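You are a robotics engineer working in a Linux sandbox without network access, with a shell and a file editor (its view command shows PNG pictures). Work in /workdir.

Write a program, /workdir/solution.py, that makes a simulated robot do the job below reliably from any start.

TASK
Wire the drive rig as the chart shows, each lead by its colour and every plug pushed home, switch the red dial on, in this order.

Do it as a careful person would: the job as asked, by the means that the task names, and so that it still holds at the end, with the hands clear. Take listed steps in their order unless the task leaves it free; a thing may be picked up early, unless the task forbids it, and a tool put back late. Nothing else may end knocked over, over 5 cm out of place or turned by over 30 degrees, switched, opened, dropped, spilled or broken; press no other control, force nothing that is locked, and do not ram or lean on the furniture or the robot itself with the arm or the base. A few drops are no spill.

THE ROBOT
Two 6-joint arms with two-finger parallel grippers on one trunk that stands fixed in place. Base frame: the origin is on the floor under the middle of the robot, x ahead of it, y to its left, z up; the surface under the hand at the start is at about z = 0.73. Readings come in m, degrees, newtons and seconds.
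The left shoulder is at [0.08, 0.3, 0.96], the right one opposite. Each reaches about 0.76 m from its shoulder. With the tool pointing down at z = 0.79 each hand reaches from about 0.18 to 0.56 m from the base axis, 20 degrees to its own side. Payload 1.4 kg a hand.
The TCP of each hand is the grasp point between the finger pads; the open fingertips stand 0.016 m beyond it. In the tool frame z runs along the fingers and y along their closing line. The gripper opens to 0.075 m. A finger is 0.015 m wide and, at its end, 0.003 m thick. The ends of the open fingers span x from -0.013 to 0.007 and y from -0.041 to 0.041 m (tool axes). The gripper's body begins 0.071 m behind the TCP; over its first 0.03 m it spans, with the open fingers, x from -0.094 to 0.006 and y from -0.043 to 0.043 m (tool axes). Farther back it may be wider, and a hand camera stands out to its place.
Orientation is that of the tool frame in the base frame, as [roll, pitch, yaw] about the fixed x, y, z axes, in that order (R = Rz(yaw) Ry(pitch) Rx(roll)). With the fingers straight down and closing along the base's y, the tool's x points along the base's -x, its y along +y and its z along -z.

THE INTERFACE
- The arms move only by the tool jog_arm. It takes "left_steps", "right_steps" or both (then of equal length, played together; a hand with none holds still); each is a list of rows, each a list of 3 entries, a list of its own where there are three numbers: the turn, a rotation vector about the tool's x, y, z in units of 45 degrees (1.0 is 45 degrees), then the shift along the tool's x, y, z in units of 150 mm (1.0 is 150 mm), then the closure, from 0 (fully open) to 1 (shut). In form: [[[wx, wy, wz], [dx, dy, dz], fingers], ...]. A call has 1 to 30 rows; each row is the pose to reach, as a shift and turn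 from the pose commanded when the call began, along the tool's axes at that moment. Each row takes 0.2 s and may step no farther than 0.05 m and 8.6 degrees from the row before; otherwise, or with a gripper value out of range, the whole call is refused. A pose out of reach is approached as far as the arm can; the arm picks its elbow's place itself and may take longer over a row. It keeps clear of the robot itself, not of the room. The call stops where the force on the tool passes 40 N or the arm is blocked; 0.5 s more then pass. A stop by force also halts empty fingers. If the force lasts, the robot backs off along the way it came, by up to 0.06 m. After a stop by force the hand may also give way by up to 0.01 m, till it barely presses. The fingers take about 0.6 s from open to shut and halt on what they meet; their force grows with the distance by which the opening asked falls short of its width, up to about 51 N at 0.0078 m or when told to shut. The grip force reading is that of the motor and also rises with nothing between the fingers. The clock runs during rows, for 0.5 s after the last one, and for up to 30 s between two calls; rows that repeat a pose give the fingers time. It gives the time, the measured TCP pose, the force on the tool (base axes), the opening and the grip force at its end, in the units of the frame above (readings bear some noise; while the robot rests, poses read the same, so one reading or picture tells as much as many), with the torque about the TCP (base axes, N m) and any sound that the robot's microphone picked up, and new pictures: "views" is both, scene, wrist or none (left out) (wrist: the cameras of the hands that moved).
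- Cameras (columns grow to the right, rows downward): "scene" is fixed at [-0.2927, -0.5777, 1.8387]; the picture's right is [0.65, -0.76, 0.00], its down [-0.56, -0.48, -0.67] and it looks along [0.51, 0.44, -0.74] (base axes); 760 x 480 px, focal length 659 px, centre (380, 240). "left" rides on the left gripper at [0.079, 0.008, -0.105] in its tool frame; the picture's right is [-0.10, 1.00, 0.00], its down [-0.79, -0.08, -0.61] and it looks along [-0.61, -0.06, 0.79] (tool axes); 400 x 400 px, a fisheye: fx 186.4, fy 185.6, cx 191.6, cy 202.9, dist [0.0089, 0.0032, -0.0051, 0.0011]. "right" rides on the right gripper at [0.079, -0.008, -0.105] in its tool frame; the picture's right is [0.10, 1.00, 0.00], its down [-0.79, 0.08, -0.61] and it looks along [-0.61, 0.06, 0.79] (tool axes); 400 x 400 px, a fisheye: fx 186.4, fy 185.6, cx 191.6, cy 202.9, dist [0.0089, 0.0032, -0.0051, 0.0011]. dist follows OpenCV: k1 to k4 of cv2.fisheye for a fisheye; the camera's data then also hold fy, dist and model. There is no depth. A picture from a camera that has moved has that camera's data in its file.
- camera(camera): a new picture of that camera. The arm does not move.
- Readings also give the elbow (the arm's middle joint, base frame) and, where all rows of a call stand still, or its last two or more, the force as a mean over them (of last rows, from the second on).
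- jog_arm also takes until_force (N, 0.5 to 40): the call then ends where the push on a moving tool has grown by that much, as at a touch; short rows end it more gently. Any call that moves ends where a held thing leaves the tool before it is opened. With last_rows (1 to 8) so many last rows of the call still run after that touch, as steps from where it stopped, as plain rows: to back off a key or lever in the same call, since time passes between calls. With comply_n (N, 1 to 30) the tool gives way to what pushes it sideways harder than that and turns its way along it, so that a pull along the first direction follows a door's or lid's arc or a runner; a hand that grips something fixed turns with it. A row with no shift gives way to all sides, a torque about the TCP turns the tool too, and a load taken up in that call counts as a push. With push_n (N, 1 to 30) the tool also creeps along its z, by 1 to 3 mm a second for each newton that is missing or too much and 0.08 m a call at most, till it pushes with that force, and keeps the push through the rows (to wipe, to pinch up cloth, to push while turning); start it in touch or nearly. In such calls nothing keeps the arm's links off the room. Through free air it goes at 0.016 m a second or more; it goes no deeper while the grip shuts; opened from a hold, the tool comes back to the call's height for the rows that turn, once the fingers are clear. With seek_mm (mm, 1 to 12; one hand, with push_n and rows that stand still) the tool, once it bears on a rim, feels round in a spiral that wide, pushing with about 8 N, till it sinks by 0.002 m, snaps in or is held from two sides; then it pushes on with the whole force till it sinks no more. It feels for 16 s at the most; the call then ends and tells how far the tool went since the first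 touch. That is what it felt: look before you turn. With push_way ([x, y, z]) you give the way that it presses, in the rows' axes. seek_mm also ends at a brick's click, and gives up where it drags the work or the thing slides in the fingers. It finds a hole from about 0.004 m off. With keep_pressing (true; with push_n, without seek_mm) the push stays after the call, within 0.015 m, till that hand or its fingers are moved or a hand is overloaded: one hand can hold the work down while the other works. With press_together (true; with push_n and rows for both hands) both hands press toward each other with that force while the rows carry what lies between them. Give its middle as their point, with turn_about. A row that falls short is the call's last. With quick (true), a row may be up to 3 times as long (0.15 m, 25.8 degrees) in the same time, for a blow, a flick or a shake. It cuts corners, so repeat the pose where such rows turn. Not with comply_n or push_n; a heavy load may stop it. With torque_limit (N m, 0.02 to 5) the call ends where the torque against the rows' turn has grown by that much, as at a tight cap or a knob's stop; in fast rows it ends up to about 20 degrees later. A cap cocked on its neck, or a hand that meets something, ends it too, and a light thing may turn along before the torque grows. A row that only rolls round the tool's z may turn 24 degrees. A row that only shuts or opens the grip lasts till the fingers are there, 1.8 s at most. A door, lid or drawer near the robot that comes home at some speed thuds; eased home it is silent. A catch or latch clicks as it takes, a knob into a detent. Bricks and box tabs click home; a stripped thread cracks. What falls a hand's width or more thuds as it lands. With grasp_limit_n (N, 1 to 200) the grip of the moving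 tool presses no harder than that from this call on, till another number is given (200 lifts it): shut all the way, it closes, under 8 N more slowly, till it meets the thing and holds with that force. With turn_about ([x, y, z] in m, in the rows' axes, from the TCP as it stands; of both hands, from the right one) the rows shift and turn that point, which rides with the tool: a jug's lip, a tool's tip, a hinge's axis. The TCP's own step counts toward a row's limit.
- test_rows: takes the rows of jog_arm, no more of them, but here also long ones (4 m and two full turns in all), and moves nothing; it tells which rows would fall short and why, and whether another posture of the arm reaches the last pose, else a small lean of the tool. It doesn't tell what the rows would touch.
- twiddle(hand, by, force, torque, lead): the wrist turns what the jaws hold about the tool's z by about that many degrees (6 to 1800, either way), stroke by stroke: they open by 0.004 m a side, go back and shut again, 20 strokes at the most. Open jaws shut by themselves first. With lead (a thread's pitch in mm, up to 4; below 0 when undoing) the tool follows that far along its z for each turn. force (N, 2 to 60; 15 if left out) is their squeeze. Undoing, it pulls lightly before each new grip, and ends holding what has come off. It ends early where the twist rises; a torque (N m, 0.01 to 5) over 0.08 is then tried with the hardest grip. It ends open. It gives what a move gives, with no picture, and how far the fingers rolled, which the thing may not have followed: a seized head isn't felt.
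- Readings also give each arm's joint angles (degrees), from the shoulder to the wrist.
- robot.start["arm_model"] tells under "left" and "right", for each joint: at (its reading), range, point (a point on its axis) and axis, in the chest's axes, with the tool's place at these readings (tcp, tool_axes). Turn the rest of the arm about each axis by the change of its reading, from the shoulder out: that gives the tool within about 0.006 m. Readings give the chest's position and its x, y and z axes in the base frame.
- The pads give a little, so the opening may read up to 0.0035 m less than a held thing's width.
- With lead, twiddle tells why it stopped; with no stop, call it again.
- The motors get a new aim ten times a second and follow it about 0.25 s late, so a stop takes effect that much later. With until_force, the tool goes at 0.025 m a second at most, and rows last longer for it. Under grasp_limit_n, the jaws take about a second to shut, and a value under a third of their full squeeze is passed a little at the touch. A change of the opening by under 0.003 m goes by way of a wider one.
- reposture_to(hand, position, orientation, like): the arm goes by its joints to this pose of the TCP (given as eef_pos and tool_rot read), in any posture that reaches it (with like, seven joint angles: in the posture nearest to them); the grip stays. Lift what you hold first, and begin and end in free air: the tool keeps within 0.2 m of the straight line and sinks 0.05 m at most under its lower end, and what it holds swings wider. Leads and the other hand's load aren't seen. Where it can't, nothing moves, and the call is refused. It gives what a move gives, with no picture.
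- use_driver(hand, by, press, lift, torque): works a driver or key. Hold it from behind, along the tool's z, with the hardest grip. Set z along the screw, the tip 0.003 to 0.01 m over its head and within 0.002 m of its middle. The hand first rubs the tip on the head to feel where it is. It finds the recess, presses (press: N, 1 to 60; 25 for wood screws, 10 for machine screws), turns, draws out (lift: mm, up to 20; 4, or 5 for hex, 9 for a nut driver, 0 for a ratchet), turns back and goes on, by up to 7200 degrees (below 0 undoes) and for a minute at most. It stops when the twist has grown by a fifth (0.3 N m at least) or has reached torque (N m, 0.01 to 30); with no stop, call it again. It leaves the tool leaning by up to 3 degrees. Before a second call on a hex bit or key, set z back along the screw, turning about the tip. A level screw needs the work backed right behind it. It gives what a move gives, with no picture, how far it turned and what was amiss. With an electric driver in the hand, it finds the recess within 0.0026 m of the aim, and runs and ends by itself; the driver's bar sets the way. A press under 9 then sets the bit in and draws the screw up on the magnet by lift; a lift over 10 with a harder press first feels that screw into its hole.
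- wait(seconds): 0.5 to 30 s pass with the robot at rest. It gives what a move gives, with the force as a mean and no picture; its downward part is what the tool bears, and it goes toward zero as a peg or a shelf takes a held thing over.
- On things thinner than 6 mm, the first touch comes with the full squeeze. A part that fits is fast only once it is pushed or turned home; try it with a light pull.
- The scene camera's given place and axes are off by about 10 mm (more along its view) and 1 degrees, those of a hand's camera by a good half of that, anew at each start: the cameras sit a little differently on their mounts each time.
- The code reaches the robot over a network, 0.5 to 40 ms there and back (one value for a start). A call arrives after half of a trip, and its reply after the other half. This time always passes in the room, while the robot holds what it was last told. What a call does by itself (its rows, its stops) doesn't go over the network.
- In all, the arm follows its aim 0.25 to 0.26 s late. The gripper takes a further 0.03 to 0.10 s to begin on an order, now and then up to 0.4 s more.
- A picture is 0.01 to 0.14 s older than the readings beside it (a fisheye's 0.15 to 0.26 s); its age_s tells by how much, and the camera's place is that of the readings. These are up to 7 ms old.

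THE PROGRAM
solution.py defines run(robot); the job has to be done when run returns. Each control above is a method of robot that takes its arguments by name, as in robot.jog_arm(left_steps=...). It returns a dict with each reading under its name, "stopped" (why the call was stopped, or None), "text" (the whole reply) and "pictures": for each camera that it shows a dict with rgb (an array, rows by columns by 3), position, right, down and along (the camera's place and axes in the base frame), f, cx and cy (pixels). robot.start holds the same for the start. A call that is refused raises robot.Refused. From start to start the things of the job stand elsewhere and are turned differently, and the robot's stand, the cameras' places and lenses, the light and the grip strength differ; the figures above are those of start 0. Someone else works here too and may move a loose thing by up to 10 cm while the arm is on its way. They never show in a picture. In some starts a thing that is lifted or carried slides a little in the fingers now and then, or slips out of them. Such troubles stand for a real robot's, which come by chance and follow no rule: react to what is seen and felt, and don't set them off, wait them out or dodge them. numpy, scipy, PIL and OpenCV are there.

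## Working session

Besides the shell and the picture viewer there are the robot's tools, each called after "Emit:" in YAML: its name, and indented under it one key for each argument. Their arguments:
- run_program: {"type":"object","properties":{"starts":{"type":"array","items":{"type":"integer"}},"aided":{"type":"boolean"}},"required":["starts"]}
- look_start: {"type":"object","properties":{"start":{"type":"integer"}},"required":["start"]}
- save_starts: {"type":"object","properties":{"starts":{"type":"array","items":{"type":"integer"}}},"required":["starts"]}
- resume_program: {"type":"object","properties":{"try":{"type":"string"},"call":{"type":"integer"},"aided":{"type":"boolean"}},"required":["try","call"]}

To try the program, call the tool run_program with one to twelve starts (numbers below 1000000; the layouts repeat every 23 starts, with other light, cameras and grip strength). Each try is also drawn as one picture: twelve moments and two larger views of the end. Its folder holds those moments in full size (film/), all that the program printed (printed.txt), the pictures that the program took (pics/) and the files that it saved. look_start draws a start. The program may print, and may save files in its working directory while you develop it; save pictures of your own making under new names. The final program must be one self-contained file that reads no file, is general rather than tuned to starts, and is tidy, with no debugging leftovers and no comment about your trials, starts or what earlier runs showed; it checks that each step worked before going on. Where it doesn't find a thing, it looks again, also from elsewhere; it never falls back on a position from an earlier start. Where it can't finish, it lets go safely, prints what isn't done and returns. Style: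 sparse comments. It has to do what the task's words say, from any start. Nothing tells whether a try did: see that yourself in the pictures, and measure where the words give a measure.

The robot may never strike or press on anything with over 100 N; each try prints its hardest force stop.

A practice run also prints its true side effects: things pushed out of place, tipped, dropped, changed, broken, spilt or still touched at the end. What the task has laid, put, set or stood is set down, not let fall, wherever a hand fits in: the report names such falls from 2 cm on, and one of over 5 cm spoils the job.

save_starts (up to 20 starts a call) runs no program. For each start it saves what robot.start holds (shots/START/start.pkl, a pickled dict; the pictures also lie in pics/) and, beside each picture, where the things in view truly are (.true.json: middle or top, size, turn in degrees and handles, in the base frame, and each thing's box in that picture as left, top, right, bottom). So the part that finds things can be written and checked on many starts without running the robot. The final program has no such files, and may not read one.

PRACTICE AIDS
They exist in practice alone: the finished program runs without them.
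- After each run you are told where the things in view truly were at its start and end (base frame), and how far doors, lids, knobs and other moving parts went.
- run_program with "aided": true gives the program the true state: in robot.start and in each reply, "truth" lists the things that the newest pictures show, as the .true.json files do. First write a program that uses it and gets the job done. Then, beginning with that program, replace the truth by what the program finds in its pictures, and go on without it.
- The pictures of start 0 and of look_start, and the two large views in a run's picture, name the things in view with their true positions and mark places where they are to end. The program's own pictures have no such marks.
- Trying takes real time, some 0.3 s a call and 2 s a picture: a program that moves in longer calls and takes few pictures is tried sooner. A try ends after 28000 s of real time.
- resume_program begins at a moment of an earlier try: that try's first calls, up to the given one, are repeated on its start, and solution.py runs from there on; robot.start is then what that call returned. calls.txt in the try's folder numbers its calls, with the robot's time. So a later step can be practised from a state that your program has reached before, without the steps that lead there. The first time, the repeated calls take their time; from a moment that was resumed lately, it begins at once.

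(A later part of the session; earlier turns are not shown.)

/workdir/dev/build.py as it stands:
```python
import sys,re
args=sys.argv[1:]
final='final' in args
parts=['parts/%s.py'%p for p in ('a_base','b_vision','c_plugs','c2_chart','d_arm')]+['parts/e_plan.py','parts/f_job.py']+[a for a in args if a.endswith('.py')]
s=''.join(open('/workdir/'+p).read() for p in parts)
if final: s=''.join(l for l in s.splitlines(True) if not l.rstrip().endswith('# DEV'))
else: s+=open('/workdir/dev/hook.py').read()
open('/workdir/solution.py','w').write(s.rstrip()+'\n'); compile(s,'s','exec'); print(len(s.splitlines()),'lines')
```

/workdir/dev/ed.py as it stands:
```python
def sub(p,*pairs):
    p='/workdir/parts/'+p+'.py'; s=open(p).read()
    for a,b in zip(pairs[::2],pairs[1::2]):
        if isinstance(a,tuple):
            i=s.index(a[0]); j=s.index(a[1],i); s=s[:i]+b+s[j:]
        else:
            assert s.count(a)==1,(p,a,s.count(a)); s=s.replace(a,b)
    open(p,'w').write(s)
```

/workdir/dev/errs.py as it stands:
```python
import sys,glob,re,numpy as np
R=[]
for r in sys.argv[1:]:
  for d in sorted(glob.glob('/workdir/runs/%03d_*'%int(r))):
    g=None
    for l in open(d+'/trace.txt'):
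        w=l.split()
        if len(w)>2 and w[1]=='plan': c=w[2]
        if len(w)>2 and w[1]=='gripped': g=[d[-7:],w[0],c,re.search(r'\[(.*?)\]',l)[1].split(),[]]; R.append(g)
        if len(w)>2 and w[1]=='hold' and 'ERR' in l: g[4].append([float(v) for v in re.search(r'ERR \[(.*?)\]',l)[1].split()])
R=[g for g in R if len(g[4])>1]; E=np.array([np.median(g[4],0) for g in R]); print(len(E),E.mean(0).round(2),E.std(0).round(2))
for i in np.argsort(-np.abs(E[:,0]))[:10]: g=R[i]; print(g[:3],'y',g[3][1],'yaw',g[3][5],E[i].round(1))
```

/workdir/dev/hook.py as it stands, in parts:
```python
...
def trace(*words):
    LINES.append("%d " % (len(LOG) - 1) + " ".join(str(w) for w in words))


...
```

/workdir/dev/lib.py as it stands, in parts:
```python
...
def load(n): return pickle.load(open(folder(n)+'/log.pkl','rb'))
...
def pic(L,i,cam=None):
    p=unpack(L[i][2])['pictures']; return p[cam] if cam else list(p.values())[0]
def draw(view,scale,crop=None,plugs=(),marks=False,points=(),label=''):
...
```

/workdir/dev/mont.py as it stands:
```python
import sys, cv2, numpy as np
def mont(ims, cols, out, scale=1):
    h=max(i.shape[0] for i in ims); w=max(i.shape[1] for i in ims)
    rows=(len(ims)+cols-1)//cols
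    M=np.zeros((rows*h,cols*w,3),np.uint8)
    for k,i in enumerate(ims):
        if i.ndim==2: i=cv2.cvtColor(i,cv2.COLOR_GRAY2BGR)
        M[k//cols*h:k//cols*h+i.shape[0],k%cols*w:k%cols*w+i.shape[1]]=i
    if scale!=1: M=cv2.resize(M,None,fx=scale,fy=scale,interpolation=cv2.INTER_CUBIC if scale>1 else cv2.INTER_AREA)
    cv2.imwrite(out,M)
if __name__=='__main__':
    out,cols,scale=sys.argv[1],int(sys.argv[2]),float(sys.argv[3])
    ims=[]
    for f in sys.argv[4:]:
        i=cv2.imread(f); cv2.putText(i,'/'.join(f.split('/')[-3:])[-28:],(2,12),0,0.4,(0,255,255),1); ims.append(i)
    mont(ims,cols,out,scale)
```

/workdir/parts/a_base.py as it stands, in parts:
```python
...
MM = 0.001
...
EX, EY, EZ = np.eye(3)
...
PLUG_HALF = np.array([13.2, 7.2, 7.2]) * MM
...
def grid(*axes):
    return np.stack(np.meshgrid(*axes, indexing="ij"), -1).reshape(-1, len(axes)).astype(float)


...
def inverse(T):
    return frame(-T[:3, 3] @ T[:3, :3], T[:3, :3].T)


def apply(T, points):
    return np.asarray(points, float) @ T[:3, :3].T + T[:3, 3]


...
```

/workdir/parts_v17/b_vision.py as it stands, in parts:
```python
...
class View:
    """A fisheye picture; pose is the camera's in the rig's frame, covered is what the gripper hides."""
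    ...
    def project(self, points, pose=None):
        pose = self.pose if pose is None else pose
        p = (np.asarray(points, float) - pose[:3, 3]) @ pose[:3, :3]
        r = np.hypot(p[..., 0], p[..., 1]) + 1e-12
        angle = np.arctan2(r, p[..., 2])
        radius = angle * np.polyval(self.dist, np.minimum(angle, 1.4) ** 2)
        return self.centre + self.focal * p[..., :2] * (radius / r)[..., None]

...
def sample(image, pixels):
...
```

View /workdir/runs/018_start26/film.png

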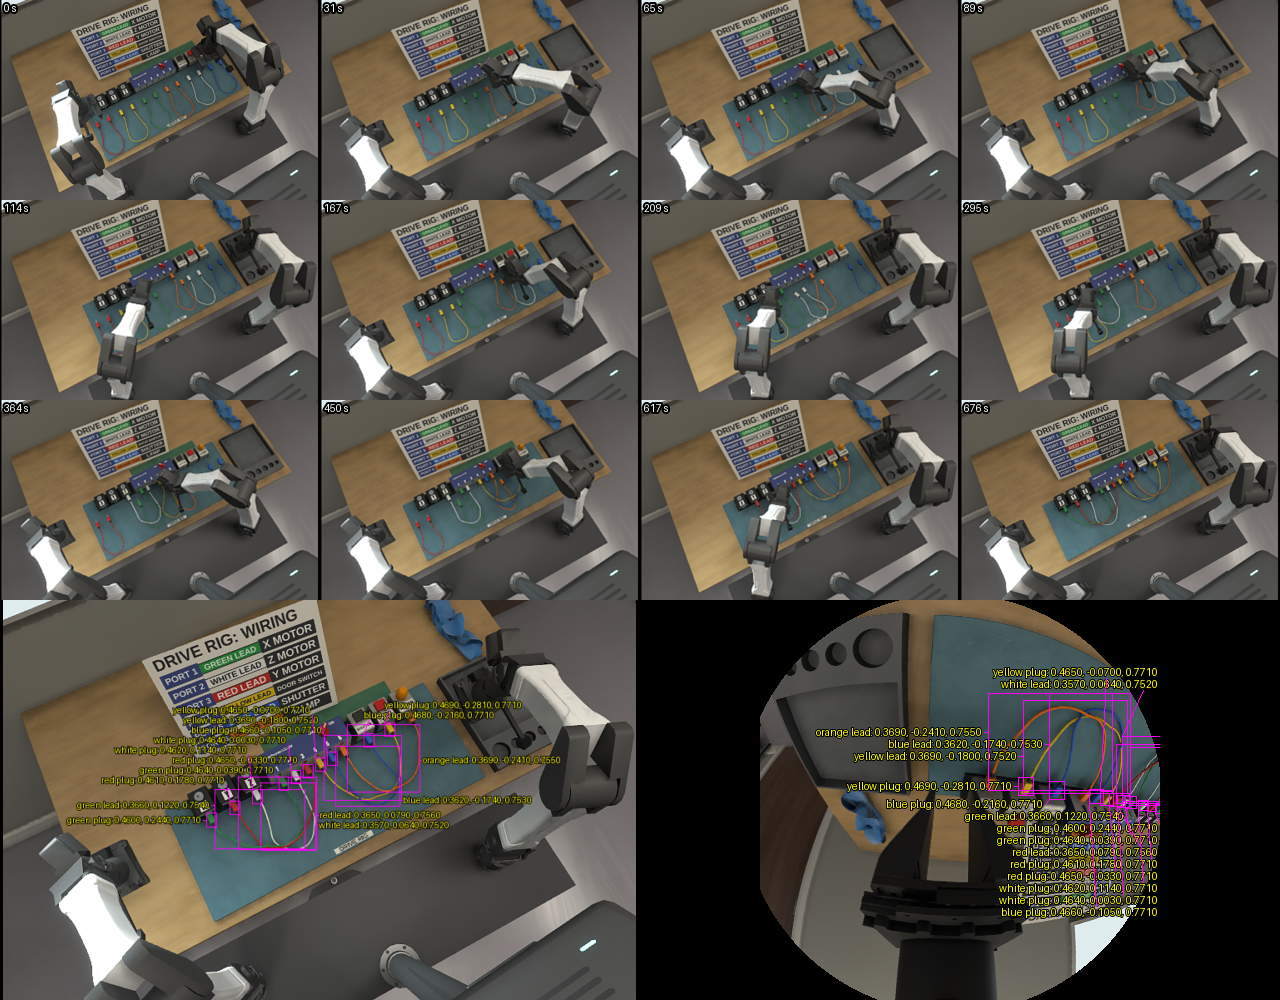

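```bash
cd /workdir/runs; show(){ echo "== $1"; awk -v a=$2 -v b=$3 '$1>=a && $1<=b' 018_start$1/trace.txt | grep -v "settle\|locate\|  miss\|REPLY\|walk\|hover\|plan" | cut -c1-140; }; show 26 392 412; show 25 363 380; show 25 409 428; show 24 407 424; show 24 219 232;  grep -n "pushed SHUTTER" 018_start37/trace.txt | head -2; cd ../dev; python errs.py 18 | tail -30
```

```text
== 26
392 near [-58.0 249.9 7.5 -0.7 -0.8 49.2] 0.89 ERR [-0.4 -0.1 0.5] true yaw 49 pitch 0
397 gripped 0.0141 [-57.6 249.8 7.7 -0.1 -0.9 49.2] held [-4.3 -0.1 14.8 -180.0 -30.2 180.0] ERR [-1.1 -1.2 -0.3] true yaw 49 pitch 0
399 hold 0.0141 [-39.7 227.8 35.7 -0.4 0.6 -0.0] rise 2.2 0.67 SLID ERR [-2.8 0.1 1.7] true yaw 1 pitch 0
401 hold 0.0141 [-26.9 229.6 34.0 -0.2 -0.2 0.0] rise 0.2 0.99  ERR [-3.1 0.2 1.0] true yaw 1 pitch -1
403 hold 0.0141 [-27.8 229.9 32.6 0.3 0.2 0.0] rise 0.2 1.00  ERR [-2.9 -0.6 1.6] true yaw 1 pitch -1
405 hold 0.0141 [-27.5 230.7 33.1 0.1 0.2 0.2] rise 0.2 1.00  ERR [-2.6 0.2 1.1] true yaw 1 pitch -1
407 hold 0.0141 [-26.9 230.4 32.9 0.1 0.2 0.2] rise 0.2 0.99  ERR [-2.0 -0.1 0.9] true yaw 1 pitch -1
409 pushed Y MOTOR 13 2 -2.7 SNAP ERR [-0.3 -0.3 0.2] true yaw 1 pitch -1
== 25
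364 near [-59.3 365.5 7.5 -0.2 -0.1 19.3] 0.70 ERR [-1.6 -0.6 0.5] true yaw 19 pitch 0
368 gripped 0.014 [-58.8 364.7 7.8 0.0 0.1 19.4] held [-3.7 -0.1 16.1 -180.0 -31.1 180.0] ERR [-2.0 -0.3 -0.2] true yaw 19 pitch 0
370 hold 0.014 [-63.6 261.8 33.2 0.0 0.5 -0.2] rise 1.8 0.76 SLID ERR [-1.7 0.7 1.2] true yaw -0 pitch 0
379 near [-57.1 198.8 7.5 -0.7 -0.2 -14.3] 0.97 ERR [0.1 -0.2 0.5] true yaw -14 pitch 0
== 25
410 near [-56.0 249.9 7.4 -0.0 -0.7 50.0] 0.92 ERR [-0.9 -1.1 0.4] true yaw 50 pitch 0
414 gripped 0.014 [-55.2 249.6 7.7 -0.1 -0.9 50.1] held [-3.6 -0.0 15.5 -180.0 -30.3 -180.0] ERR [-1.1 -1.4 -0.3] true yaw 50 pitch 0
416 hold 0.014 [-40.3 229.8 34.0 -0.2 1.0 0.1] rise 2.0 0.67 SLID ERR [-2.8 0.2 1.0] true yaw 1 pitch 0
418 hold 0.014 [-27.0 228.5 33.3 -0.2 -0.1 0.1] rise 0.4 0.97  ERR [-2.5 0.1 0.3] true yaw 1 pitch -1
420 hold 0.014 [-27.2 229.6 34.3 0.1 0.1 0.1] rise 0.2 0.97  ERR [-2.6 0.3 0.3] true yaw 1 pitch -1
422 hold 0.014 [-27.9 231.0 34.8 0.3 0.2 -0.1] rise 0.0 0.98  ERR [-2.4 -0.3 0.8] true yaw 1 pitch -1
424 hold 0.014 [-27.8 230.5 33.5 -0.1 0.2 0.0] rise 0.2 0.98  ERR [-2.3 0.1 0.5] true yaw 1 pitch -1
426 pushed Y MOTOR 13 2 -2.0 SNAP ERR [-0.7 -0.1 0.2] true yaw 1 pitch -1
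== 24
408 near [-56.6 251.5 7.5 -1.3 -0.5 50.2] 0.89 ERR [-1.3 -0.5 0.5] true yaw 51 pitch 0
412 gripped 0.014 [-55.9 251.0 7.6 0.1 -0.6 50.0] held [-4.4 -0.1 15.3 -180.0 -30.5 180.0] ERR [-0.5 -1.0 -0.4] true yaw 50 pitch 0
414 hold 0.014 [-40.0 228.8 34.4 -0.1 0.0 0.1] rise 2.4 0.45 SLID ERR [-1.9 0.5 0.4] true yaw 1 pitch 0
416 hold 0.014 [-28.3 231.2 34.0 -0.4 -0.1 0.2] rise -0.2 0.99  ERR [-1.2 0.8 -0.0] true yaw 1 pitch 0
418 hold 0.014 [-26.6 231.3 33.3 -0.3 0.1 0.1] rise 0.0 0.99  ERR [-1.4 0.9 0.3] true yaw 1 pitch 0
420 hold 0.014 [-27.1 228.8 33.2 0.3 0.0 -0.1] rise 0.0 0.99  ERR [-2.0 0.4 0.2] true yaw 1 pitch 0
422 hold 0.014 [-27.2 229.7 33.4 -0.0 0.1 -0.1] rise 0.0 0.99  ERR [-1.1 0.4 0.4] true yaw 1 pitch 0
424 pushed Y MOTOR 13 2 -1.2 SNAP ERR [-0.1 0.5 0.2] true yaw 1 pitch -2
== 24
220 near [-60.6 225.2 7.4 -1.2 0.1 45.0] 0.99 ERR [-0.6 0.2 0.4] true yaw 45 pitch 0
224 gripped 0.014 [-60.7 225.5 7.8 -0.0 -0.0 45.1] held [-2.8 0.0 15.4 179.9 -31.0 -179.9] ERR [-0.6 -0.5 -0.2] true yaw 45 pitch 1
226 hold 0.014 [-63.4 6.5 32.8 0.5 0.7 -0.0] rise 0.0 0.59 SLID ERR [-1.5 0.5 0.8] true yaw -0 pitch 1
299:313 pushed SHUTTER 13 2 -11.0  ERR [8.8 2.2 4.2] true yaw -0 pitch -1
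324:330 pushed SHUTTER 13 2 -2.3 SNAP ERR [-0.2 0.3 1.2] true yaw -0 pitch -4
80 [-0.23  0.26  0.16] [1.04 0.39 0.61]
['start26', '397', 'red'] y 249.8 yaw 49.2 [-2.8  0.1  1.1]
['start29', '158', 'white'] y 23.3 yaw 18.2 [ 2.7  0.3 -0.4]
['start33', '323', 'blue'] y -333.9 yaw -66.5 [-2.7 -0.   1.4]
['start25', '414', 'red'] y 249.6 yaw 50.1 [-2.5  0.1  0.5]
['start37', '305', 'blue'] y -332.3 yaw -66.7 [-2.5  0.4  1.4]
['start25', '325', 'blue'] y -330.1 yaw -67.2 [-2.1 -0.1  1. ]
['start29', '424', 'green'] y 127.7 yaw -3.6 [-1.8  1.  -0.6]
['start29', '264', 'blue'] y -303.5 yaw -0.4 [1.8 0.3 0.4]
['start24', '323', 'blue'] y -331.6 yaw -66.1 [-1.7  0.2  1.2]
['start29', '352', 'red'] y 198.9 yaw -16.2 [ 1.7  0.5 -0.5]
```

```bash
cd /workdir/dev; cat > t13.py <<'E'
from lib import *
ims=[]
for s,idx in (('26',(397,399)),('25',(368,370)),('24',(412,414)),('37',(305,307))):
    L,N=load('18:'+s)
    for i in idx:
        v=View(pic(L,i)); n=[n for n in N if n['call']==i and 'plugs' in n][-1]; v.pose=n['pose']
        c=399-v.project(n['plugs'][0][None,:3,3])[0]
        v.rgb=np.clip(v.rgb*1.8,0,255).astype(np.uint8)
        ims.append(draw(v,6,(int(c[0])-30,int(c[1])-28,int(c[0])+30,int(c[1])+37),n['plugs'],label=s+':%d'%i))
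mont(ims,4,'/workdir/v/a.png')
E
python t13.py;  awk '$1>=300 && $1<=331' ../runs/018_start37/trace.txt | grep "near\|grip\|hold\|pushed" | cut -c1-140
```

```text
301 near [-74.6 -332.7 7.5 1.0 -0.2 -67.1] 0.89 ERR [-0.7 1.2 0.5] true yaw -65 pitch 0
305 gripped 0.0141 [-73.2 -332.3 7.7 0.2 0.0 -66.7] held [-2.0 0.0 16.0 -179.9 -31.2 179.8] ERR [-0.3 1.6 -0.3] true yaw -66 pitch 0
307 hold 0.0139 [-38.3 -165.4 37.4 -0.2 0.5 -0.5] rise 0.0 0.97  ERR [-2.3 0.7 1.4] true yaw -0 pitch -1
309 hold 0.0139 [-26.5 -162.1 34.4 -0.1 0.3 0.1] rise -0.2 0.97  ERR [-2.5 0.1 1.4] true yaw -0 pitch -2
311 hold 0.0139 [-28.0 -164.9 33.5 -0.3 0.3 0.1] rise -0.2 0.97  ERR [-2.0 0.2 1.5] true yaw -0 pitch -2
313 pushed SHUTTER 13 2 -11.0  ERR [8.8 2.2 4.2] true yaw -0 pitch -1
314 hold 0.0139 [-24.6 -166.7 30.4 0.2 0.8 0.1] rise 0.0 0.97  ERR [-2.6 0.5 1.4] true yaw -0 pitch -1
316 hold 0.0139 [-27.2 -165.8 33.4 0.3 -0.1 0.2] rise 0.0 0.97  ERR [-2.2 0.4 1.4] true yaw -0 pitch -2
318 hold 0.0139 [-27.2 -166.0 33.8 -0.3 0.2 0.1] rise 0.0 0.97  ERR [-2.2 0.2 1.8] true yaw -0 pitch -2
320 hold 0.0139 [-27.9 -164.2 33.2 0.3 0.1 0.0] rise 0.0 0.97  ERR [-1.9 -0.0 1.2] true yaw -0 pitch -2
322 hold 0.0139 [-26.7 -164.7 35.6 -0.2 0.2 -0.1] rise -0.2 0.97  ERR [-2.7 0.5 1.6] true yaw -0 pitch -2
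324 hold 0.0139 [-27.6 -164.8 33.1 -0.1 -0.2 -0.1] rise 0.0 0.97  ERR [-2.6 0.4 1.1] true yaw -0 pitch -3
326 hold 0.0139 [-27.4 -164.9 34.9 -0.1 0.1 -0.0] rise 0.0 0.97  ERR [-2.5 0.3 1.9] true yaw -0 pitch -2
328 hold 0.0139 [-26.6 -164.6 33.6 -0.0 -0.1 -0.0] rise 0.0 0.97  ERR [-2.6 0.6 1.6] true yaw -0 pitch -2
330 pushed SHUTTER 13 2 -2.3 SNAP ERR [-0.2 0.3 1.2] true yaw -0 pitch -4
```

View /workdir/v/a.png

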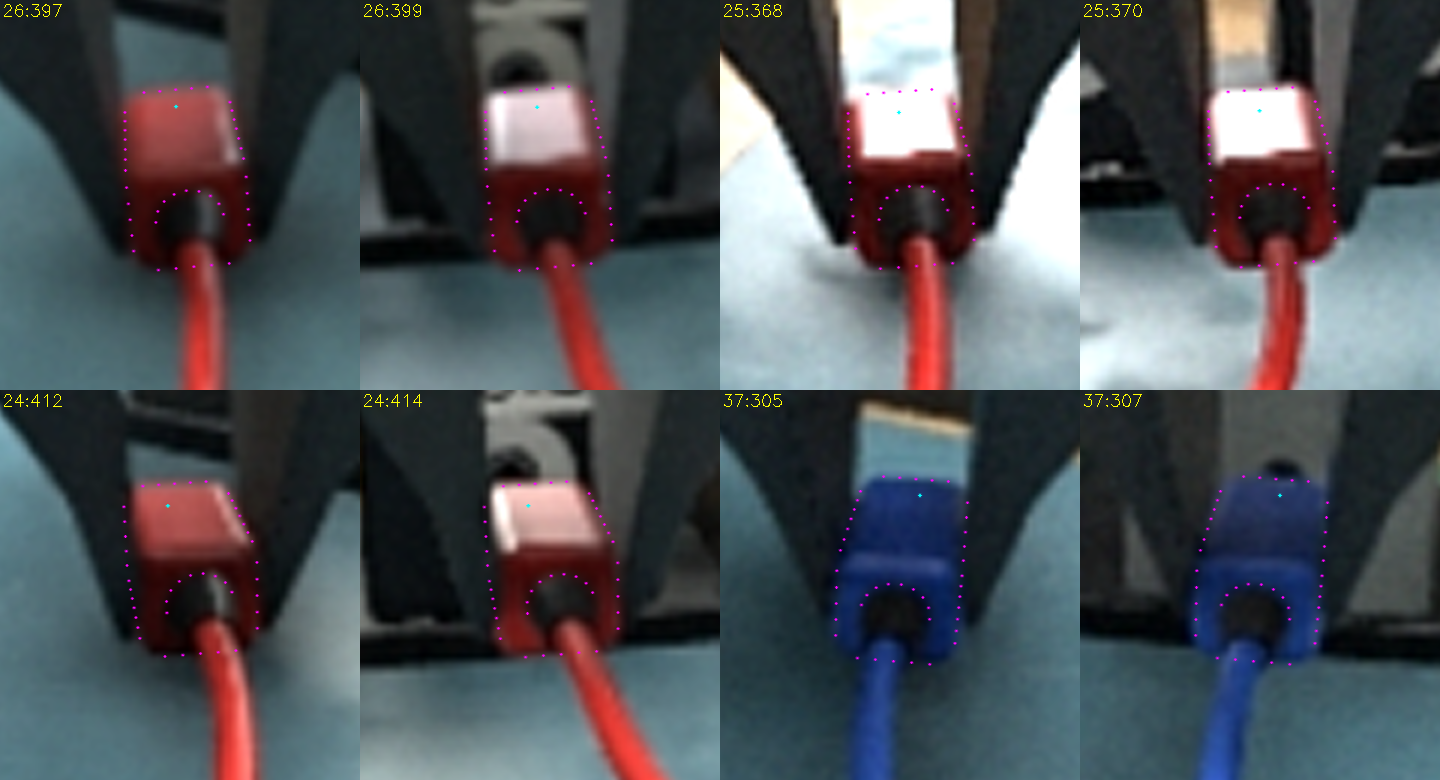

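```bash
cd /workdir/dev; cat > t14.py <<'E'
from lib import *
D=[]
for f in sorted(glob.glob('/workdir/runs/01[78]_*')):
    L,N=pickle.load(open(f+'/log.pkl','rb')); NN={n['call']:n for n in N if 'plugs' in n and len(n['plugs'])==1}
    for l in open(f+'/trace.txt'):
        w=l.split()
        if len(w)>1 and w[1] in('gripped','hold'):
            i=int(w[0]); v=View(pic(L,i)); n=NN[i]
            if w[1]=='gripped': rel=inverse(n['pose'])@n['plugs'][0]; first=True
            elif not first: continue
            v.pose=np.eye(4)
            P=grid([0],np.arange(-14,15)*.4,np.arange(-70,90)*.2).reshape(29,-1,3)*MM-PLUG_HALF*EX
            im=sample(v.smooth,v.project(apply(rel,P)))
            if w[1]=='gripped': ref=im
            else: D.append((f[-11:]+':%d'%i,ref,im)); first=False
pickle.dump(D,open('tails.pkl','wb'))
E
python t14.py; cat > t15.py <<'E'
import pickle,numpy as np,cv2
D=pickle.load(open('tails.pkl','rb')); print(len(D))
F=dict(val=lambda im:np.log(im.max(2)+8), vm=lambda im:np.log(im.max(2)-0.7*im.min(2)+8))
for fn,f in F.items():
  for lo,hi in((-6,32),(-6,27),(-6,24),(-12,27),(-20,27),(-30,27)):
    R=[]
    for name,a,b in D:
        t=f(a)[:,70+lo:70+hi]; s=f(b)[:,70+lo-38:70+hi+38]
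        m=cv2.matchTemplate(np.ascontiguousarray(s),np.ascontiguousarray(t),cv2.TM_CCOEFF_NORMED)[0]
        R.append(((m.argmax()-38)*.2,m.max()))
    R=np.array(R); bad=[(D[i][0][1:3]+D[i][0][9:],round(R[i,0],1).item(),round(R[i,1],2).item()) for i in np.where((abs(R[:,0])>.9)|(R[:,1]<.6))[0]]
    print(fn,lo,hi,'sd %.2f'%R[:,0].std(),(abs(R[:,0])>.7).sum(),'like %.2f'%np.percentile(R[:,1],2),len(bad),bad[:6])
E
python t15.py
```

```text
407
val -6 32 sd 0.31 11 like 0.69 10 [('1723:235', -1.2, 0.9), ('1740:192', -1.0, 0.91), ('1741:257', 0.4, 0.59), ('1741:279', -1.8, 0.95), ('1824:226', 0.0, 0.59), ('1824:367', -1.0, 0.63)]
val -6 27 sd 0.46 12 like 0.60 14 [('1723:235', -1.2, 0.89), ('1740:192', -1.0, 0.89), ('1741:257', 0.4, 0.5), ('1741:279', -1.8, 0.94), ('1745:325', 1.0, 0.97), ('1824:226', 0.0, 0.51)]
val -6 24 sd 0.46 11 like 0.58 15 [('1723:235', -1.2, 0.87), ('1740:192', -1.0, 0.88), ('1741:257', 0.2, 0.44), ('1741:279', -1.8, 0.93), ('1745:325', 1.0, 0.98), ('1824:226', -0.2, 0.48)]
val -12 27 sd 0.44 7 like 0.62 10 [('1723:235', -1.2, 0.88), ('1741:257', 0.2, 0.54), ('1741:279', -1.8, 0.93), ('1745:325', 1.0, 0.97), ('1824:226', -0.2, 0.56), ('1824:414', -7.6, 0.45)]
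val -20 27 sd 0.44 5 like 0.62 7 [('1723:235', -1.4, 0.88), ('1741:279', -1.8, 0.92), ('1824:414', -7.6, 0.45), ('1825:416', -0.4, 0.55), ('1826:399', 0.0, 0.52), ('1833:238', -0.2, 0.6)]
val -30 27 sd 0.24 5 like 0.63 5 [('1723:235', -1.4, 0.88), ('1732:395', -0.2, 0.57), ('1741:279', -1.8, 0.92), ('1824:414', -0.6, 0.53), ('1826:399', 0.0, 0.6)]
vm -6 32 sd 0.20 4 like 0.90 4 [('1723:235', -1.2, 0.99), ('1723:353', -1.0, 0.99), ('1740:192', -1.0, 0.88), ('1741:279', -1.8, 0.99)]
vm -6 27 sd 0.20 4 like 0.89 2 [('1723:235', -1.2, 0.98), ('1741:279', -1.8, 0.99)]
vm -6 24 sd 0.20 5 like 0.87 2 [('1723:235', -1.2, 0.98), ('1741:279', -1.8, 0.99)]
vm -12 27 sd 0.19 3 like 0.87 2 [('1723:235', -1.2, 0.98), ('1741:279', -1.6, 0.99)]
vm -20 27 sd 0.21 3 like 0.86 2 [('1723:235', -1.4, 0.98), ('1741:279', -1.8, 0.99)]
vm -30 27 sd 0.23 4 like 0.84 2 [('1723:235', -1.4, 0.98), ('1741:279', -1.8, 0.98)]
```

```bash
cd /workdir/dev; cat > e4.py <<'E'
from ed import sub
sub('c_plugs','np.arange(-6 - 5 * margin, 32 + 5 * margin)','np.arange(-12 - 5 * margin, 27 + 5 * margin)',
'    return np.log(sample(view.value, view.project(apply(plug, points))) + 8)',
'''    without_glare = view.value * (0.3 + 0.7 * view.saturation)
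    return np.log(sample(without_glare, view.project(apply(plug, points))) + 8)''')
sub('f_job','((0, 0), (0, 0.8), (0, -1), (0.8, 0), (-0.8, 0))','((0, 0), (0, 1), (0, -1), (1, 0), (-1, 0))')
E
python e4.py; awk '$1>=193 && $1<=201' ../runs/018_start24/trace.txt | cut -c1-150;  awk '$1>=487' ../runs/018_start24/trace.txt | grep -v "locate\|home" | cut -c1-150; cd ..; python dev/build.py dev/x4.py
```

```text
193 REPLY None | heard: snap
193 pushed PORT 2 13 2 -0.8 SNAP ERR [0.1 0.5 0.2] true yaw 1 pitch -1
197   locate left [0.5 1.6 -0.6 0.0 0.0 0.2] sd [0.3 0.3 0.3 0.0 0.2 0.1] q 0.90
197 walk cost 5.11
197 plan yellow [-55.9 205.3 7.4 -0.1 -0.2 -47.8] -> [-60.0 -40.0]  True
199   locate left [0.2 0.1 0.4 0.0 -0.6 0.3] sd [0.4 0.3 0.3 0.1 0.2 0.2] q 0.95
199 TROUBLE the yellow plug is not where it was
199 walk cost 5.10
199 plan yellow [-58.7 201.4 7.3 -0.2 -0.4 7.9] -> [-60.0 -40.0]  True
201   locate left [-0.2 0.5 0.2 -0.2 0.1 0.1] sd [0.4 0.3 0.3 0.1 0.2 0.1] q 0.93
201 hover [-58.5 201.7 7.5 -0.4 -0.4 4.8] ERR [-0.7 -0.3 0.5] true yaw 7 pitch 0
489 dial 48.0 0.91
490   settle [-2.1 0.6 -10.9 -0.4 0.4 0.2]
491   settle [-0.4 1.9 -0.6 0.1 -0.2 0.0]
492   settle [0.9 -0.4 -0.3 0.1 -0.2 -0.2]
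493 dial grip 0.0101 [40.2 -63.3 96.4 -179.8 34.8 -134.9]
500 dial -31.5 0.96
501   settle [-0.3 -0.2 -9.2 -0.0 0.4 -0.3]
502   settle [1.4 0.8 -0.5 -0.1 -0.3 -0.1]
503 dial grip 0.0101 [43.3 -59.6 96.7 -180.0 21.9 150.0]
504 REPLY None | heard: click
509 dial -45.0 0.97
1701 lines
```

Emit:
run_program:
  starts: [27,36,42,44,46,52,60]
  aided: true

```text
start 27: the program ran to its end; ended at 1706 s after 1227 calls; force stops 0; side effects: none; picture: runs/019_start27/film.png
truly, at the start (base frame, m): green lead middle [0.295, 0.064, 0.741]; green plug middle [0.403, 0.095, 0.745], turned 90.0 degrees; green plug middle [0.403, 0.031, 0.745], turned 90.0 degrees; red lead middle [0.295, 0.332, 0.741]; red plug middle [0.404, 0.363, 0.745], turned 90.0 degrees; red plug middle [0.404, 0.299, 0.745], turned 90.0 degrees; white lead middle [0.294, -0.204, 0.741]; white plug middle [0.403, -0.173, 0.745], turned 90.0 degrees; white plug middle [0.402, -0.237, 0.745], turned 90.0 degrees; blue lead middle [0.294, -0.339, 0.741]; blue plug middle [0.402, -0.307, 0.745], turned 90.0 degrees; blue plug middle [0.402, -0.371, 0.745], turned 90.0 degrees; yellow lead middle [0.295, 0.198, 0.741]; yellow plug middle [0.403, 0.229, 0.745], turned 90.0 degrees; yellow plug middle [0.403, 0.165, 0.745], turned 90.0 degrees; orange lead middle [0.294, -0.07, 0.741]
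truly, at the end (base frame, m): green lead middle [0.353, 0.153, 0.754]; green plug middle [0.432, 0.292, 0.751], turned 153.0 degrees; green plug middle [0.449, 0.086, 0.771], turned 90.0 degrees; red lead middle [0.35, 0.122, 0.755]; red plug middle [0.449, 0.226, 0.771], turned 90.0 degrees; red plug middle [0.449, 0.014, 0.771], turned 89.0 degrees; white lead middle [0.341, 0.111, 0.752]; white plug middle [0.449, 0.162, 0.771], turned 88.0 degrees; white plug middle [0.444, 0.051, 0.771], turned 87.0 degrees; blue lead middle [0.341, -0.111, 0.755]; blue plug middle [0.449, -0.058, 0.771], turned 90.0 degrees; blue plug middle [0.448, -0.169, 0.771], turned 89.0 degrees; yellow lead middle [0.35, -0.128, 0.754]; yellow plug middle [0.449, -0.022, 0.771], turned 91.0 degrees; yellow plug middle [0.448, -0.233, 0.771], turned 89.0 degrees; orange lead middle [0.317, -0.143, 0.746]
Giving up: the green plug is not where it was
Not done: no plug is home in X MOTOR, PORT 2, LAMP
Not done: the dial is not on.
calls 1228 real 1903 cpu 302

start 36: the program ran to its end; ended at 3115 s after 2092 calls; force stops 3, the hardest at 40 N; side effects: none; picture: runs/019_start36/film.png
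truly, at the start (base frame, m): green lead middle [0.303, 0.114, 0.741]; green plug middle [0.411, 0.147, 0.745], turned 90.0 degrees; green plug middle [0.411, 0.083, 0.745], turned 90.0 degrees; red lead middle [0.301, 0.382, 0.741]; red plug middle [0.409, 0.415, 0.745], turned 90.0 degrees; red plug middle [0.409, 0.351, 0.745], turned 90.0 degrees; white lead middle [0.304, -0.154, 0.741]; white plug middle [0.413, -0.121, 0.745], turned 90.0 degrees; white plug middle [0.413, -0.185, 0.745], turned 90.0 degrees; blue lead middle [0.305, -0.288, 0.741]; blue plug middle [0.413, -0.255, 0.745], turned 90.0 degrees; blue plug middle [0.414, -0.319, 0.745], turned 90.0 degrees; yellow lead middle [0.302, 0.248, 0.741]; yellow plug middle [0.41, 0.281, 0.745], turned 90.0 degrees; yellow plug middle [0.41, 0.217, 0.745], turned 90.0 degrees; orange lead middle [0.303, -0.02, 0.741]
truly, at the end (base frame, m): green lead middle [0.379, 0.224, 0.755]; green plug middle [0.474, 0.345, 0.772], turned 90.0 degrees; green plug middle [0.47, 0.141, 0.771], turned 89.0 degrees; red lead middle [0.376, 0.173, 0.753]; red plug middle [0.473, 0.28, 0.771], turned 89.0 degrees; red plug middle [0.468, 0.069, 0.772], turned 87.0 degrees; white lead middle [0.369, 0.187, 0.753]; white plug middle [0.47, 0.216, 0.771], turned 87.0 degrees; white plug middle [0.469, 0.105, 0.771], turned 88.0 degrees; blue lead middle [0.358, -0.064, 0.753]; blue plug middle [0.467, -0.004, 0.771], turned 90.0 degrees; blue plug middle [0.464, -0.114, 0.771], turned 89.0 degrees; yellow lead middle [0.366, -0.073, 0.752]; yellow plug middle [0.468, 0.032, 0.771], turned 90.0 degrees; yellow plug middle [0.462, -0.179, 0.771], turned 87.0 degrees; orange lead middle [0.364, -0.135, 0.755]
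All leads are plugged in and the dial is on.
calls 2093 real 5153 cpu 478

start 42: the program ran to its end; ended at 896 s after 662 calls; force stops 0; side effects: none; picture: runs/019_start42/film.png
truly, at the start (base frame, m): green lead middle [0.32, 0.01, 0.741]; green plug middle [0.428, 0.043, 0.745], turned 91.0 degrees; green plug middle [0.428, -0.021, 0.745], turned 91.0 degrees; red lead middle [0.316, 0.278, 0.741]; red plug middle [0.424, 0.311, 0.745], turned 91.0 degrees; red plug middle [0.425, 0.247, 0.745], turned 91.0 degrees; white lead middle [0.323, -0.258, 0.741]; white plug middle [0.431, -0.225, 0.745], turned 91.0 degrees; white plug middle [0.432, -0.289, 0.745], turned 91.0 degrees; blue lead middle [0.325, -0.392, 0.741]; blue plug middle [0.433, -0.359, 0.745], turned 91.0 degrees; blue plug middle [0.434, -0.423, 0.745], turned 91.0 degrees; yellow lead middle [0.318, 0.144, 0.741]; yellow plug middle [0.426, 0.177, 0.745], turned 91.0 degrees; yellow plug middle [0.427, 0.113, 0.745], turned 91.0 degrees; orange lead middle [0.321, -0.124, 0.741]
truly, at the end (base frame, m): green lead middle [0.377, 0.122, 0.755]; green plug middle [0.471, 0.24, 0.772], turned 91.0 degrees; green plug middle [0.474, 0.035, 0.771], turned 91.0 degrees; red lead middle [0.375, 0.075, 0.755]; red plug middle [0.472, 0.175, 0.771], turned 91.0 degrees; red plug middle [0.475, -0.037, 0.771], turned 90.0 degrees; white lead middle [0.368, 0.061, 0.752]; white plug middle [0.473, 0.11, 0.771], turned 91.0 degrees; white plug middle [0.474, -0.001, 0.771], turned 90.0 degrees; blue lead middle [0.37, -0.171, 0.753]; blue plug middle [0.476, -0.109, 0.771], turned 91.0 degrees; blue plug middle [0.477, -0.22, 0.771], turned 91.0 degrees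; yellow lead middle [0.378, -0.178, 0.751]; yellow plug middle [0.475, -0.074, 0.771], turned 92.0 degrees; yellow plug middle [0.477, -0.285, 0.771], turned 90.0 degrees; orange lead middle [0.378, -0.245, 0.755]
All leads are plugged in and the dial is on.
calls 663 real 1232 cpu 102

start 44: the program ran to its end; ended at 1688 s after 1235 calls; force stops 1, the hardest at 167 N; side effects: none; picture: runs/019_start44/film.png
truly, at the start (base frame, m): green lead middle [0.31, 0.008, 0.741]; green plug middle [0.418, 0.039, 0.745], turned 89.0 degrees; green plug middle [0.418, -0.025, 0.745], turned 89.0 degrees; red lead middle [0.313, 0.276, 0.741]; red plug middle [0.421, 0.307, 0.745], turned 89.0 degrees; red plug middle [0.421, 0.243, 0.745], turned 89.0 degrees; white lead middle [0.306, -0.26, 0.741]; white plug middle [0.415, -0.229, 0.745], turned 89.0 degrees; white plug middle [0.414, -0.293, 0.745], turned 89.0 degrees; blue lead middle [0.305, -0.394, 0.741]; blue plug middle [0.414, -0.363, 0.745], turned 89.0 degrees; blue plug middle [0.413, -0.427, 0.745], turned 89.0 degrees; yellow lead middle [0.311, 0.142, 0.741]; yellow plug middle [0.42, 0.173, 0.745], turned 89.0 degrees; yellow plug middle [0.419, 0.109, 0.745], turned 89.0 degrees; orange lead middle [0.308, -0.126, 0.741]
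truly, at the end (base frame, m): green lead middle [0.369, 0.115, 0.755]; green plug middle [0.467, 0.234, 0.771], turned 90.0 degrees; green plug middle [0.464, 0.029, 0.771], turned 89.0 degrees; red lead middle [0.367, 0.074, 0.756]; red plug middle [0.466, 0.169, 0.771], turned 90.0 degrees; red plug middle [0.463, -0.043, 0.771], turned 88.0 degrees; white lead middle [0.359, 0.056, 0.752]; white plug middle [0.465, 0.104, 0.771], turned 89.0 degrees; white plug middle [0.464, -0.007, 0.771], turned 89.0 degrees; blue lead middle [0.355, -0.173, 0.754]; blue plug middle [0.463, -0.115, 0.771], turned 90.0 degrees; blue plug middle [0.461, -0.226, 0.771], turned 89.0 degrees; yellow lead middle [0.38, -0.21, 0.754]; yellow plug middle [0.463, -0.079, 0.771], turned 91.0 degrees; yellow plug middle [0.459, -0.29, 0.771], turned 87.0 degrees; orange lead middle [0.364, -0.256, 0.752]
All leads are plugged in and the dial is on.
calls 1236 real 2118 cpu 242

start 46: the program ran to its end; ended at 997 s after 724 calls; force stops 0; side effects: none; picture: runs/019_start46/film.png
truly, at the start (base frame, m): green lead middle [0.303, 0.057, 0.741]; green plug middle [0.41, 0.092, 0.745], turned 91.0 degrees; green plug middle [0.412, 0.028, 0.745], turned 91.0 degrees; red lead middle [0.296, 0.325, 0.741]; red plug middle [0.404, 0.36, 0.745], turned 91.0 degrees; red plug middle [0.405, 0.296, 0.745], turned 91.0 degrees; white lead middle [0.31, -0.21, 0.741]; white plug middle [0.417, -0.176, 0.745], turned 91.0 degrees; white plug middle [0.419, -0.24, 0.745], turned 91.0 degrees; blue lead middle [0.313, -0.345, 0.741]; blue plug middle [0.42, -0.31, 0.745], turned 91.0 degrees; blue plug middle [0.422, -0.374, 0.745], turned 91.0 degrees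; yellow lead middle [0.3, 0.191, 0.741]; yellow plug middle [0.407, 0.226, 0.745], turned 91.0 degrees; yellow plug middle [0.409, 0.162, 0.745], turned 91.0 degrees; orange lead middle [0.306, -0.076, 0.741]
truly, at the end (base frame, m): green lead middle [0.359, 0.168, 0.754]; green plug middle [0.452, 0.289, 0.771], turned 92.0 degrees; green plug middle [0.457, 0.084, 0.771], turned 92.0 degrees; red lead middle [0.358, 0.124, 0.755]; red plug middle [0.453, 0.224, 0.771], turned 92.0 degrees; red plug middle [0.459, 0.013, 0.771], turned 90.0 degrees; white lead middle [0.351, 0.107, 0.75]; white plug middle [0.455, 0.159, 0.771], turned 91.0 degrees; white plug middle [0.458, 0.048, 0.771], turned 91.0 degrees; blue lead middle [0.356, -0.127, 0.753]; blue plug middle [0.46, -0.06, 0.771], turned 92.0 degrees; blue plug middle [0.463, -0.171, 0.771], turned 91.0 degrees; yellow lead middle [0.364, -0.134, 0.752]; yellow plug middle [0.46, -0.024, 0.771], turned 93.0 degrees; yellow plug middle [0.465, -0.236, 0.771], turned 91.0 degrees; orange lead middle [0.364, -0.197, 0.755]
All leads are plugged in and the dial is on.
calls 725 real 1272 cpu 128

start 52: the program ran to its end; ended at 1817 s after 1197 calls; force stops 0; side effects: none; picture: runs/019_start52/film.png
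truly, at the start (base frame, m): green lead middle [0.316, -0.083, 0.741]; green plug middle [0.425, -0.051, 0.745], turned 90.0 degrees; green plug middle [0.425, -0.115, 0.745], turned 90.0 degrees; red lead middle [0.316, 0.185, 0.741]; red plug middle [0.425, 0.217, 0.745], turned 90.0 degrees; red plug middle [0.425, 0.153, 0.745], turned 90.0 degrees; white lead middle [0.316, -0.351, 0.741]; white plug middle [0.425, -0.319, 0.745], turned 90.0 degrees; white plug middle [0.425, -0.383, 0.745], turned 90.0 degrees; blue lead middle [0.316, -0.485, 0.741]; blue plug middle [0.425, -0.453, 0.745], turned 90.0 degrees; blue plug middle [0.425, -0.517, 0.745], turned 90.0 degrees; yellow lead middle [0.316, 0.051, 0.741]; yellow plug middle [0.425, 0.083, 0.745], turned 90.0 degrees; yellow plug middle [0.425, 0.019, 0.745], turned 90.0 degrees; orange lead middle [0.316, -0.217, 0.741]
truly, at the end (base frame, m): green lead middle [0.375, 0.026, 0.754]; green plug middle [0.471, 0.145, 0.772], turned 90.0 degrees; green plug middle [0.47, -0.06, 0.771], turned 90.0 degrees; red lead middle [0.372, -0.017, 0.756]; red plug middle [0.471, 0.079, 0.771], turned 92.0 degrees; red plug middle [0.47, -0.131, 0.772], turned 88.0 degrees; white lead middle [0.365, -0.033, 0.752]; white plug middle [0.471, 0.015, 0.771], turned 90.0 degrees; white plug middle [0.471, -0.096, 0.771], turned 89.0 degrees; blue lead middle [0.364, -0.256, 0.753]; blue plug middle [0.471, -0.204, 0.771], turned 90.0 degrees; blue plug middle [0.471, -0.315, 0.771], turned 90.0 degrees; yellow lead middle [0.372, -0.272, 0.752]; yellow plug middle [0.471, -0.168, 0.771], turned 91.0 degrees; yellow plug middle [0.471, -0.379, 0.771], turned 88.0 degrees; orange lead middle [0.371, -0.342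, 0.755]
All leads are plugged in and the dial is on.
calls 1198 real 1926 cpu 258

start 60: the program ran to its end; ended at 1179 s after 851 calls; force stops 0; side effects: none; picture: runs/019_start60/film.png
truly, at the start (base frame, m): green lead middle [0.371, -0.044, 0.741]; green plug middle [0.479, -0.011, 0.745], turned 90.0 degrees; green plug middle [0.479, -0.075, 0.745], turned 90.0 degrees; red lead middle [0.369, 0.224, 0.741]; red plug middle [0.477, 0.257, 0.745], turned 90.0 degrees; red plug middle [0.478, 0.193, 0.745], turned 90.0 degrees; white lead middle [0.372, -0.312, 0.741]; white plug middle [0.48, -0.279, 0.745], turned 90.0 degrees; white plug middle [0.481, -0.343, 0.745], turned 90.0 degrees; blue lead middle [0.373, -0.446, 0.741]; blue plug middle [0.481, -0.413, 0.745], turned 90.0 degrees; blue plug middle [0.481, -0.477, 0.745], turned 90.0 degrees; yellow lead middle [0.37, 0.09, 0.741]; yellow plug middle [0.478, 0.123, 0.745], turned 90.0 degrees; yellow plug middle [0.478, 0.059, 0.745], turned 90.0 degrees; orange lead middle [0.371, -0.178, 0.741]
truly, at the end (base frame, m): green lead middle [0.429, 0.065, 0.755]; green plug middle [0.524, 0.185, 0.772], turned 90.0 degrees; green plug middle [0.525, -0.02, 0.771], turned 90.0 degrees; red lead middle [0.427, 0.023, 0.756]; red plug middle [0.524, 0.12, 0.771], turned 91.0 degrees; red plug middle [0.526, -0.092, 0.771], turned 89.0 degrees; white lead middle [0.419, 0.007, 0.752]; white plug middle [0.525, 0.055, 0.771], turned 91.0 degrees; white plug middle [0.525, -0.056, 0.771], turned 90.0 degrees; blue lead middle [0.42, -0.231, 0.753]; blue plug middle [0.526, -0.164, 0.771], turned 91.0 degrees; blue plug middle [0.526, -0.275, 0.771], turned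 90.0 degrees; yellow lead middle [0.428, -0.238, 0.751]; yellow plug middle [0.525, -0.128, 0.77], turned 91.0 degrees; yellow plug middle [0.527, -0.34, 0.771], turned 89.0 degrees; orange lead middle [0.427, -0.299, 0.755]
All leads are plugged in and the dial is on.
calls 852 real 1411 cpu 148
```

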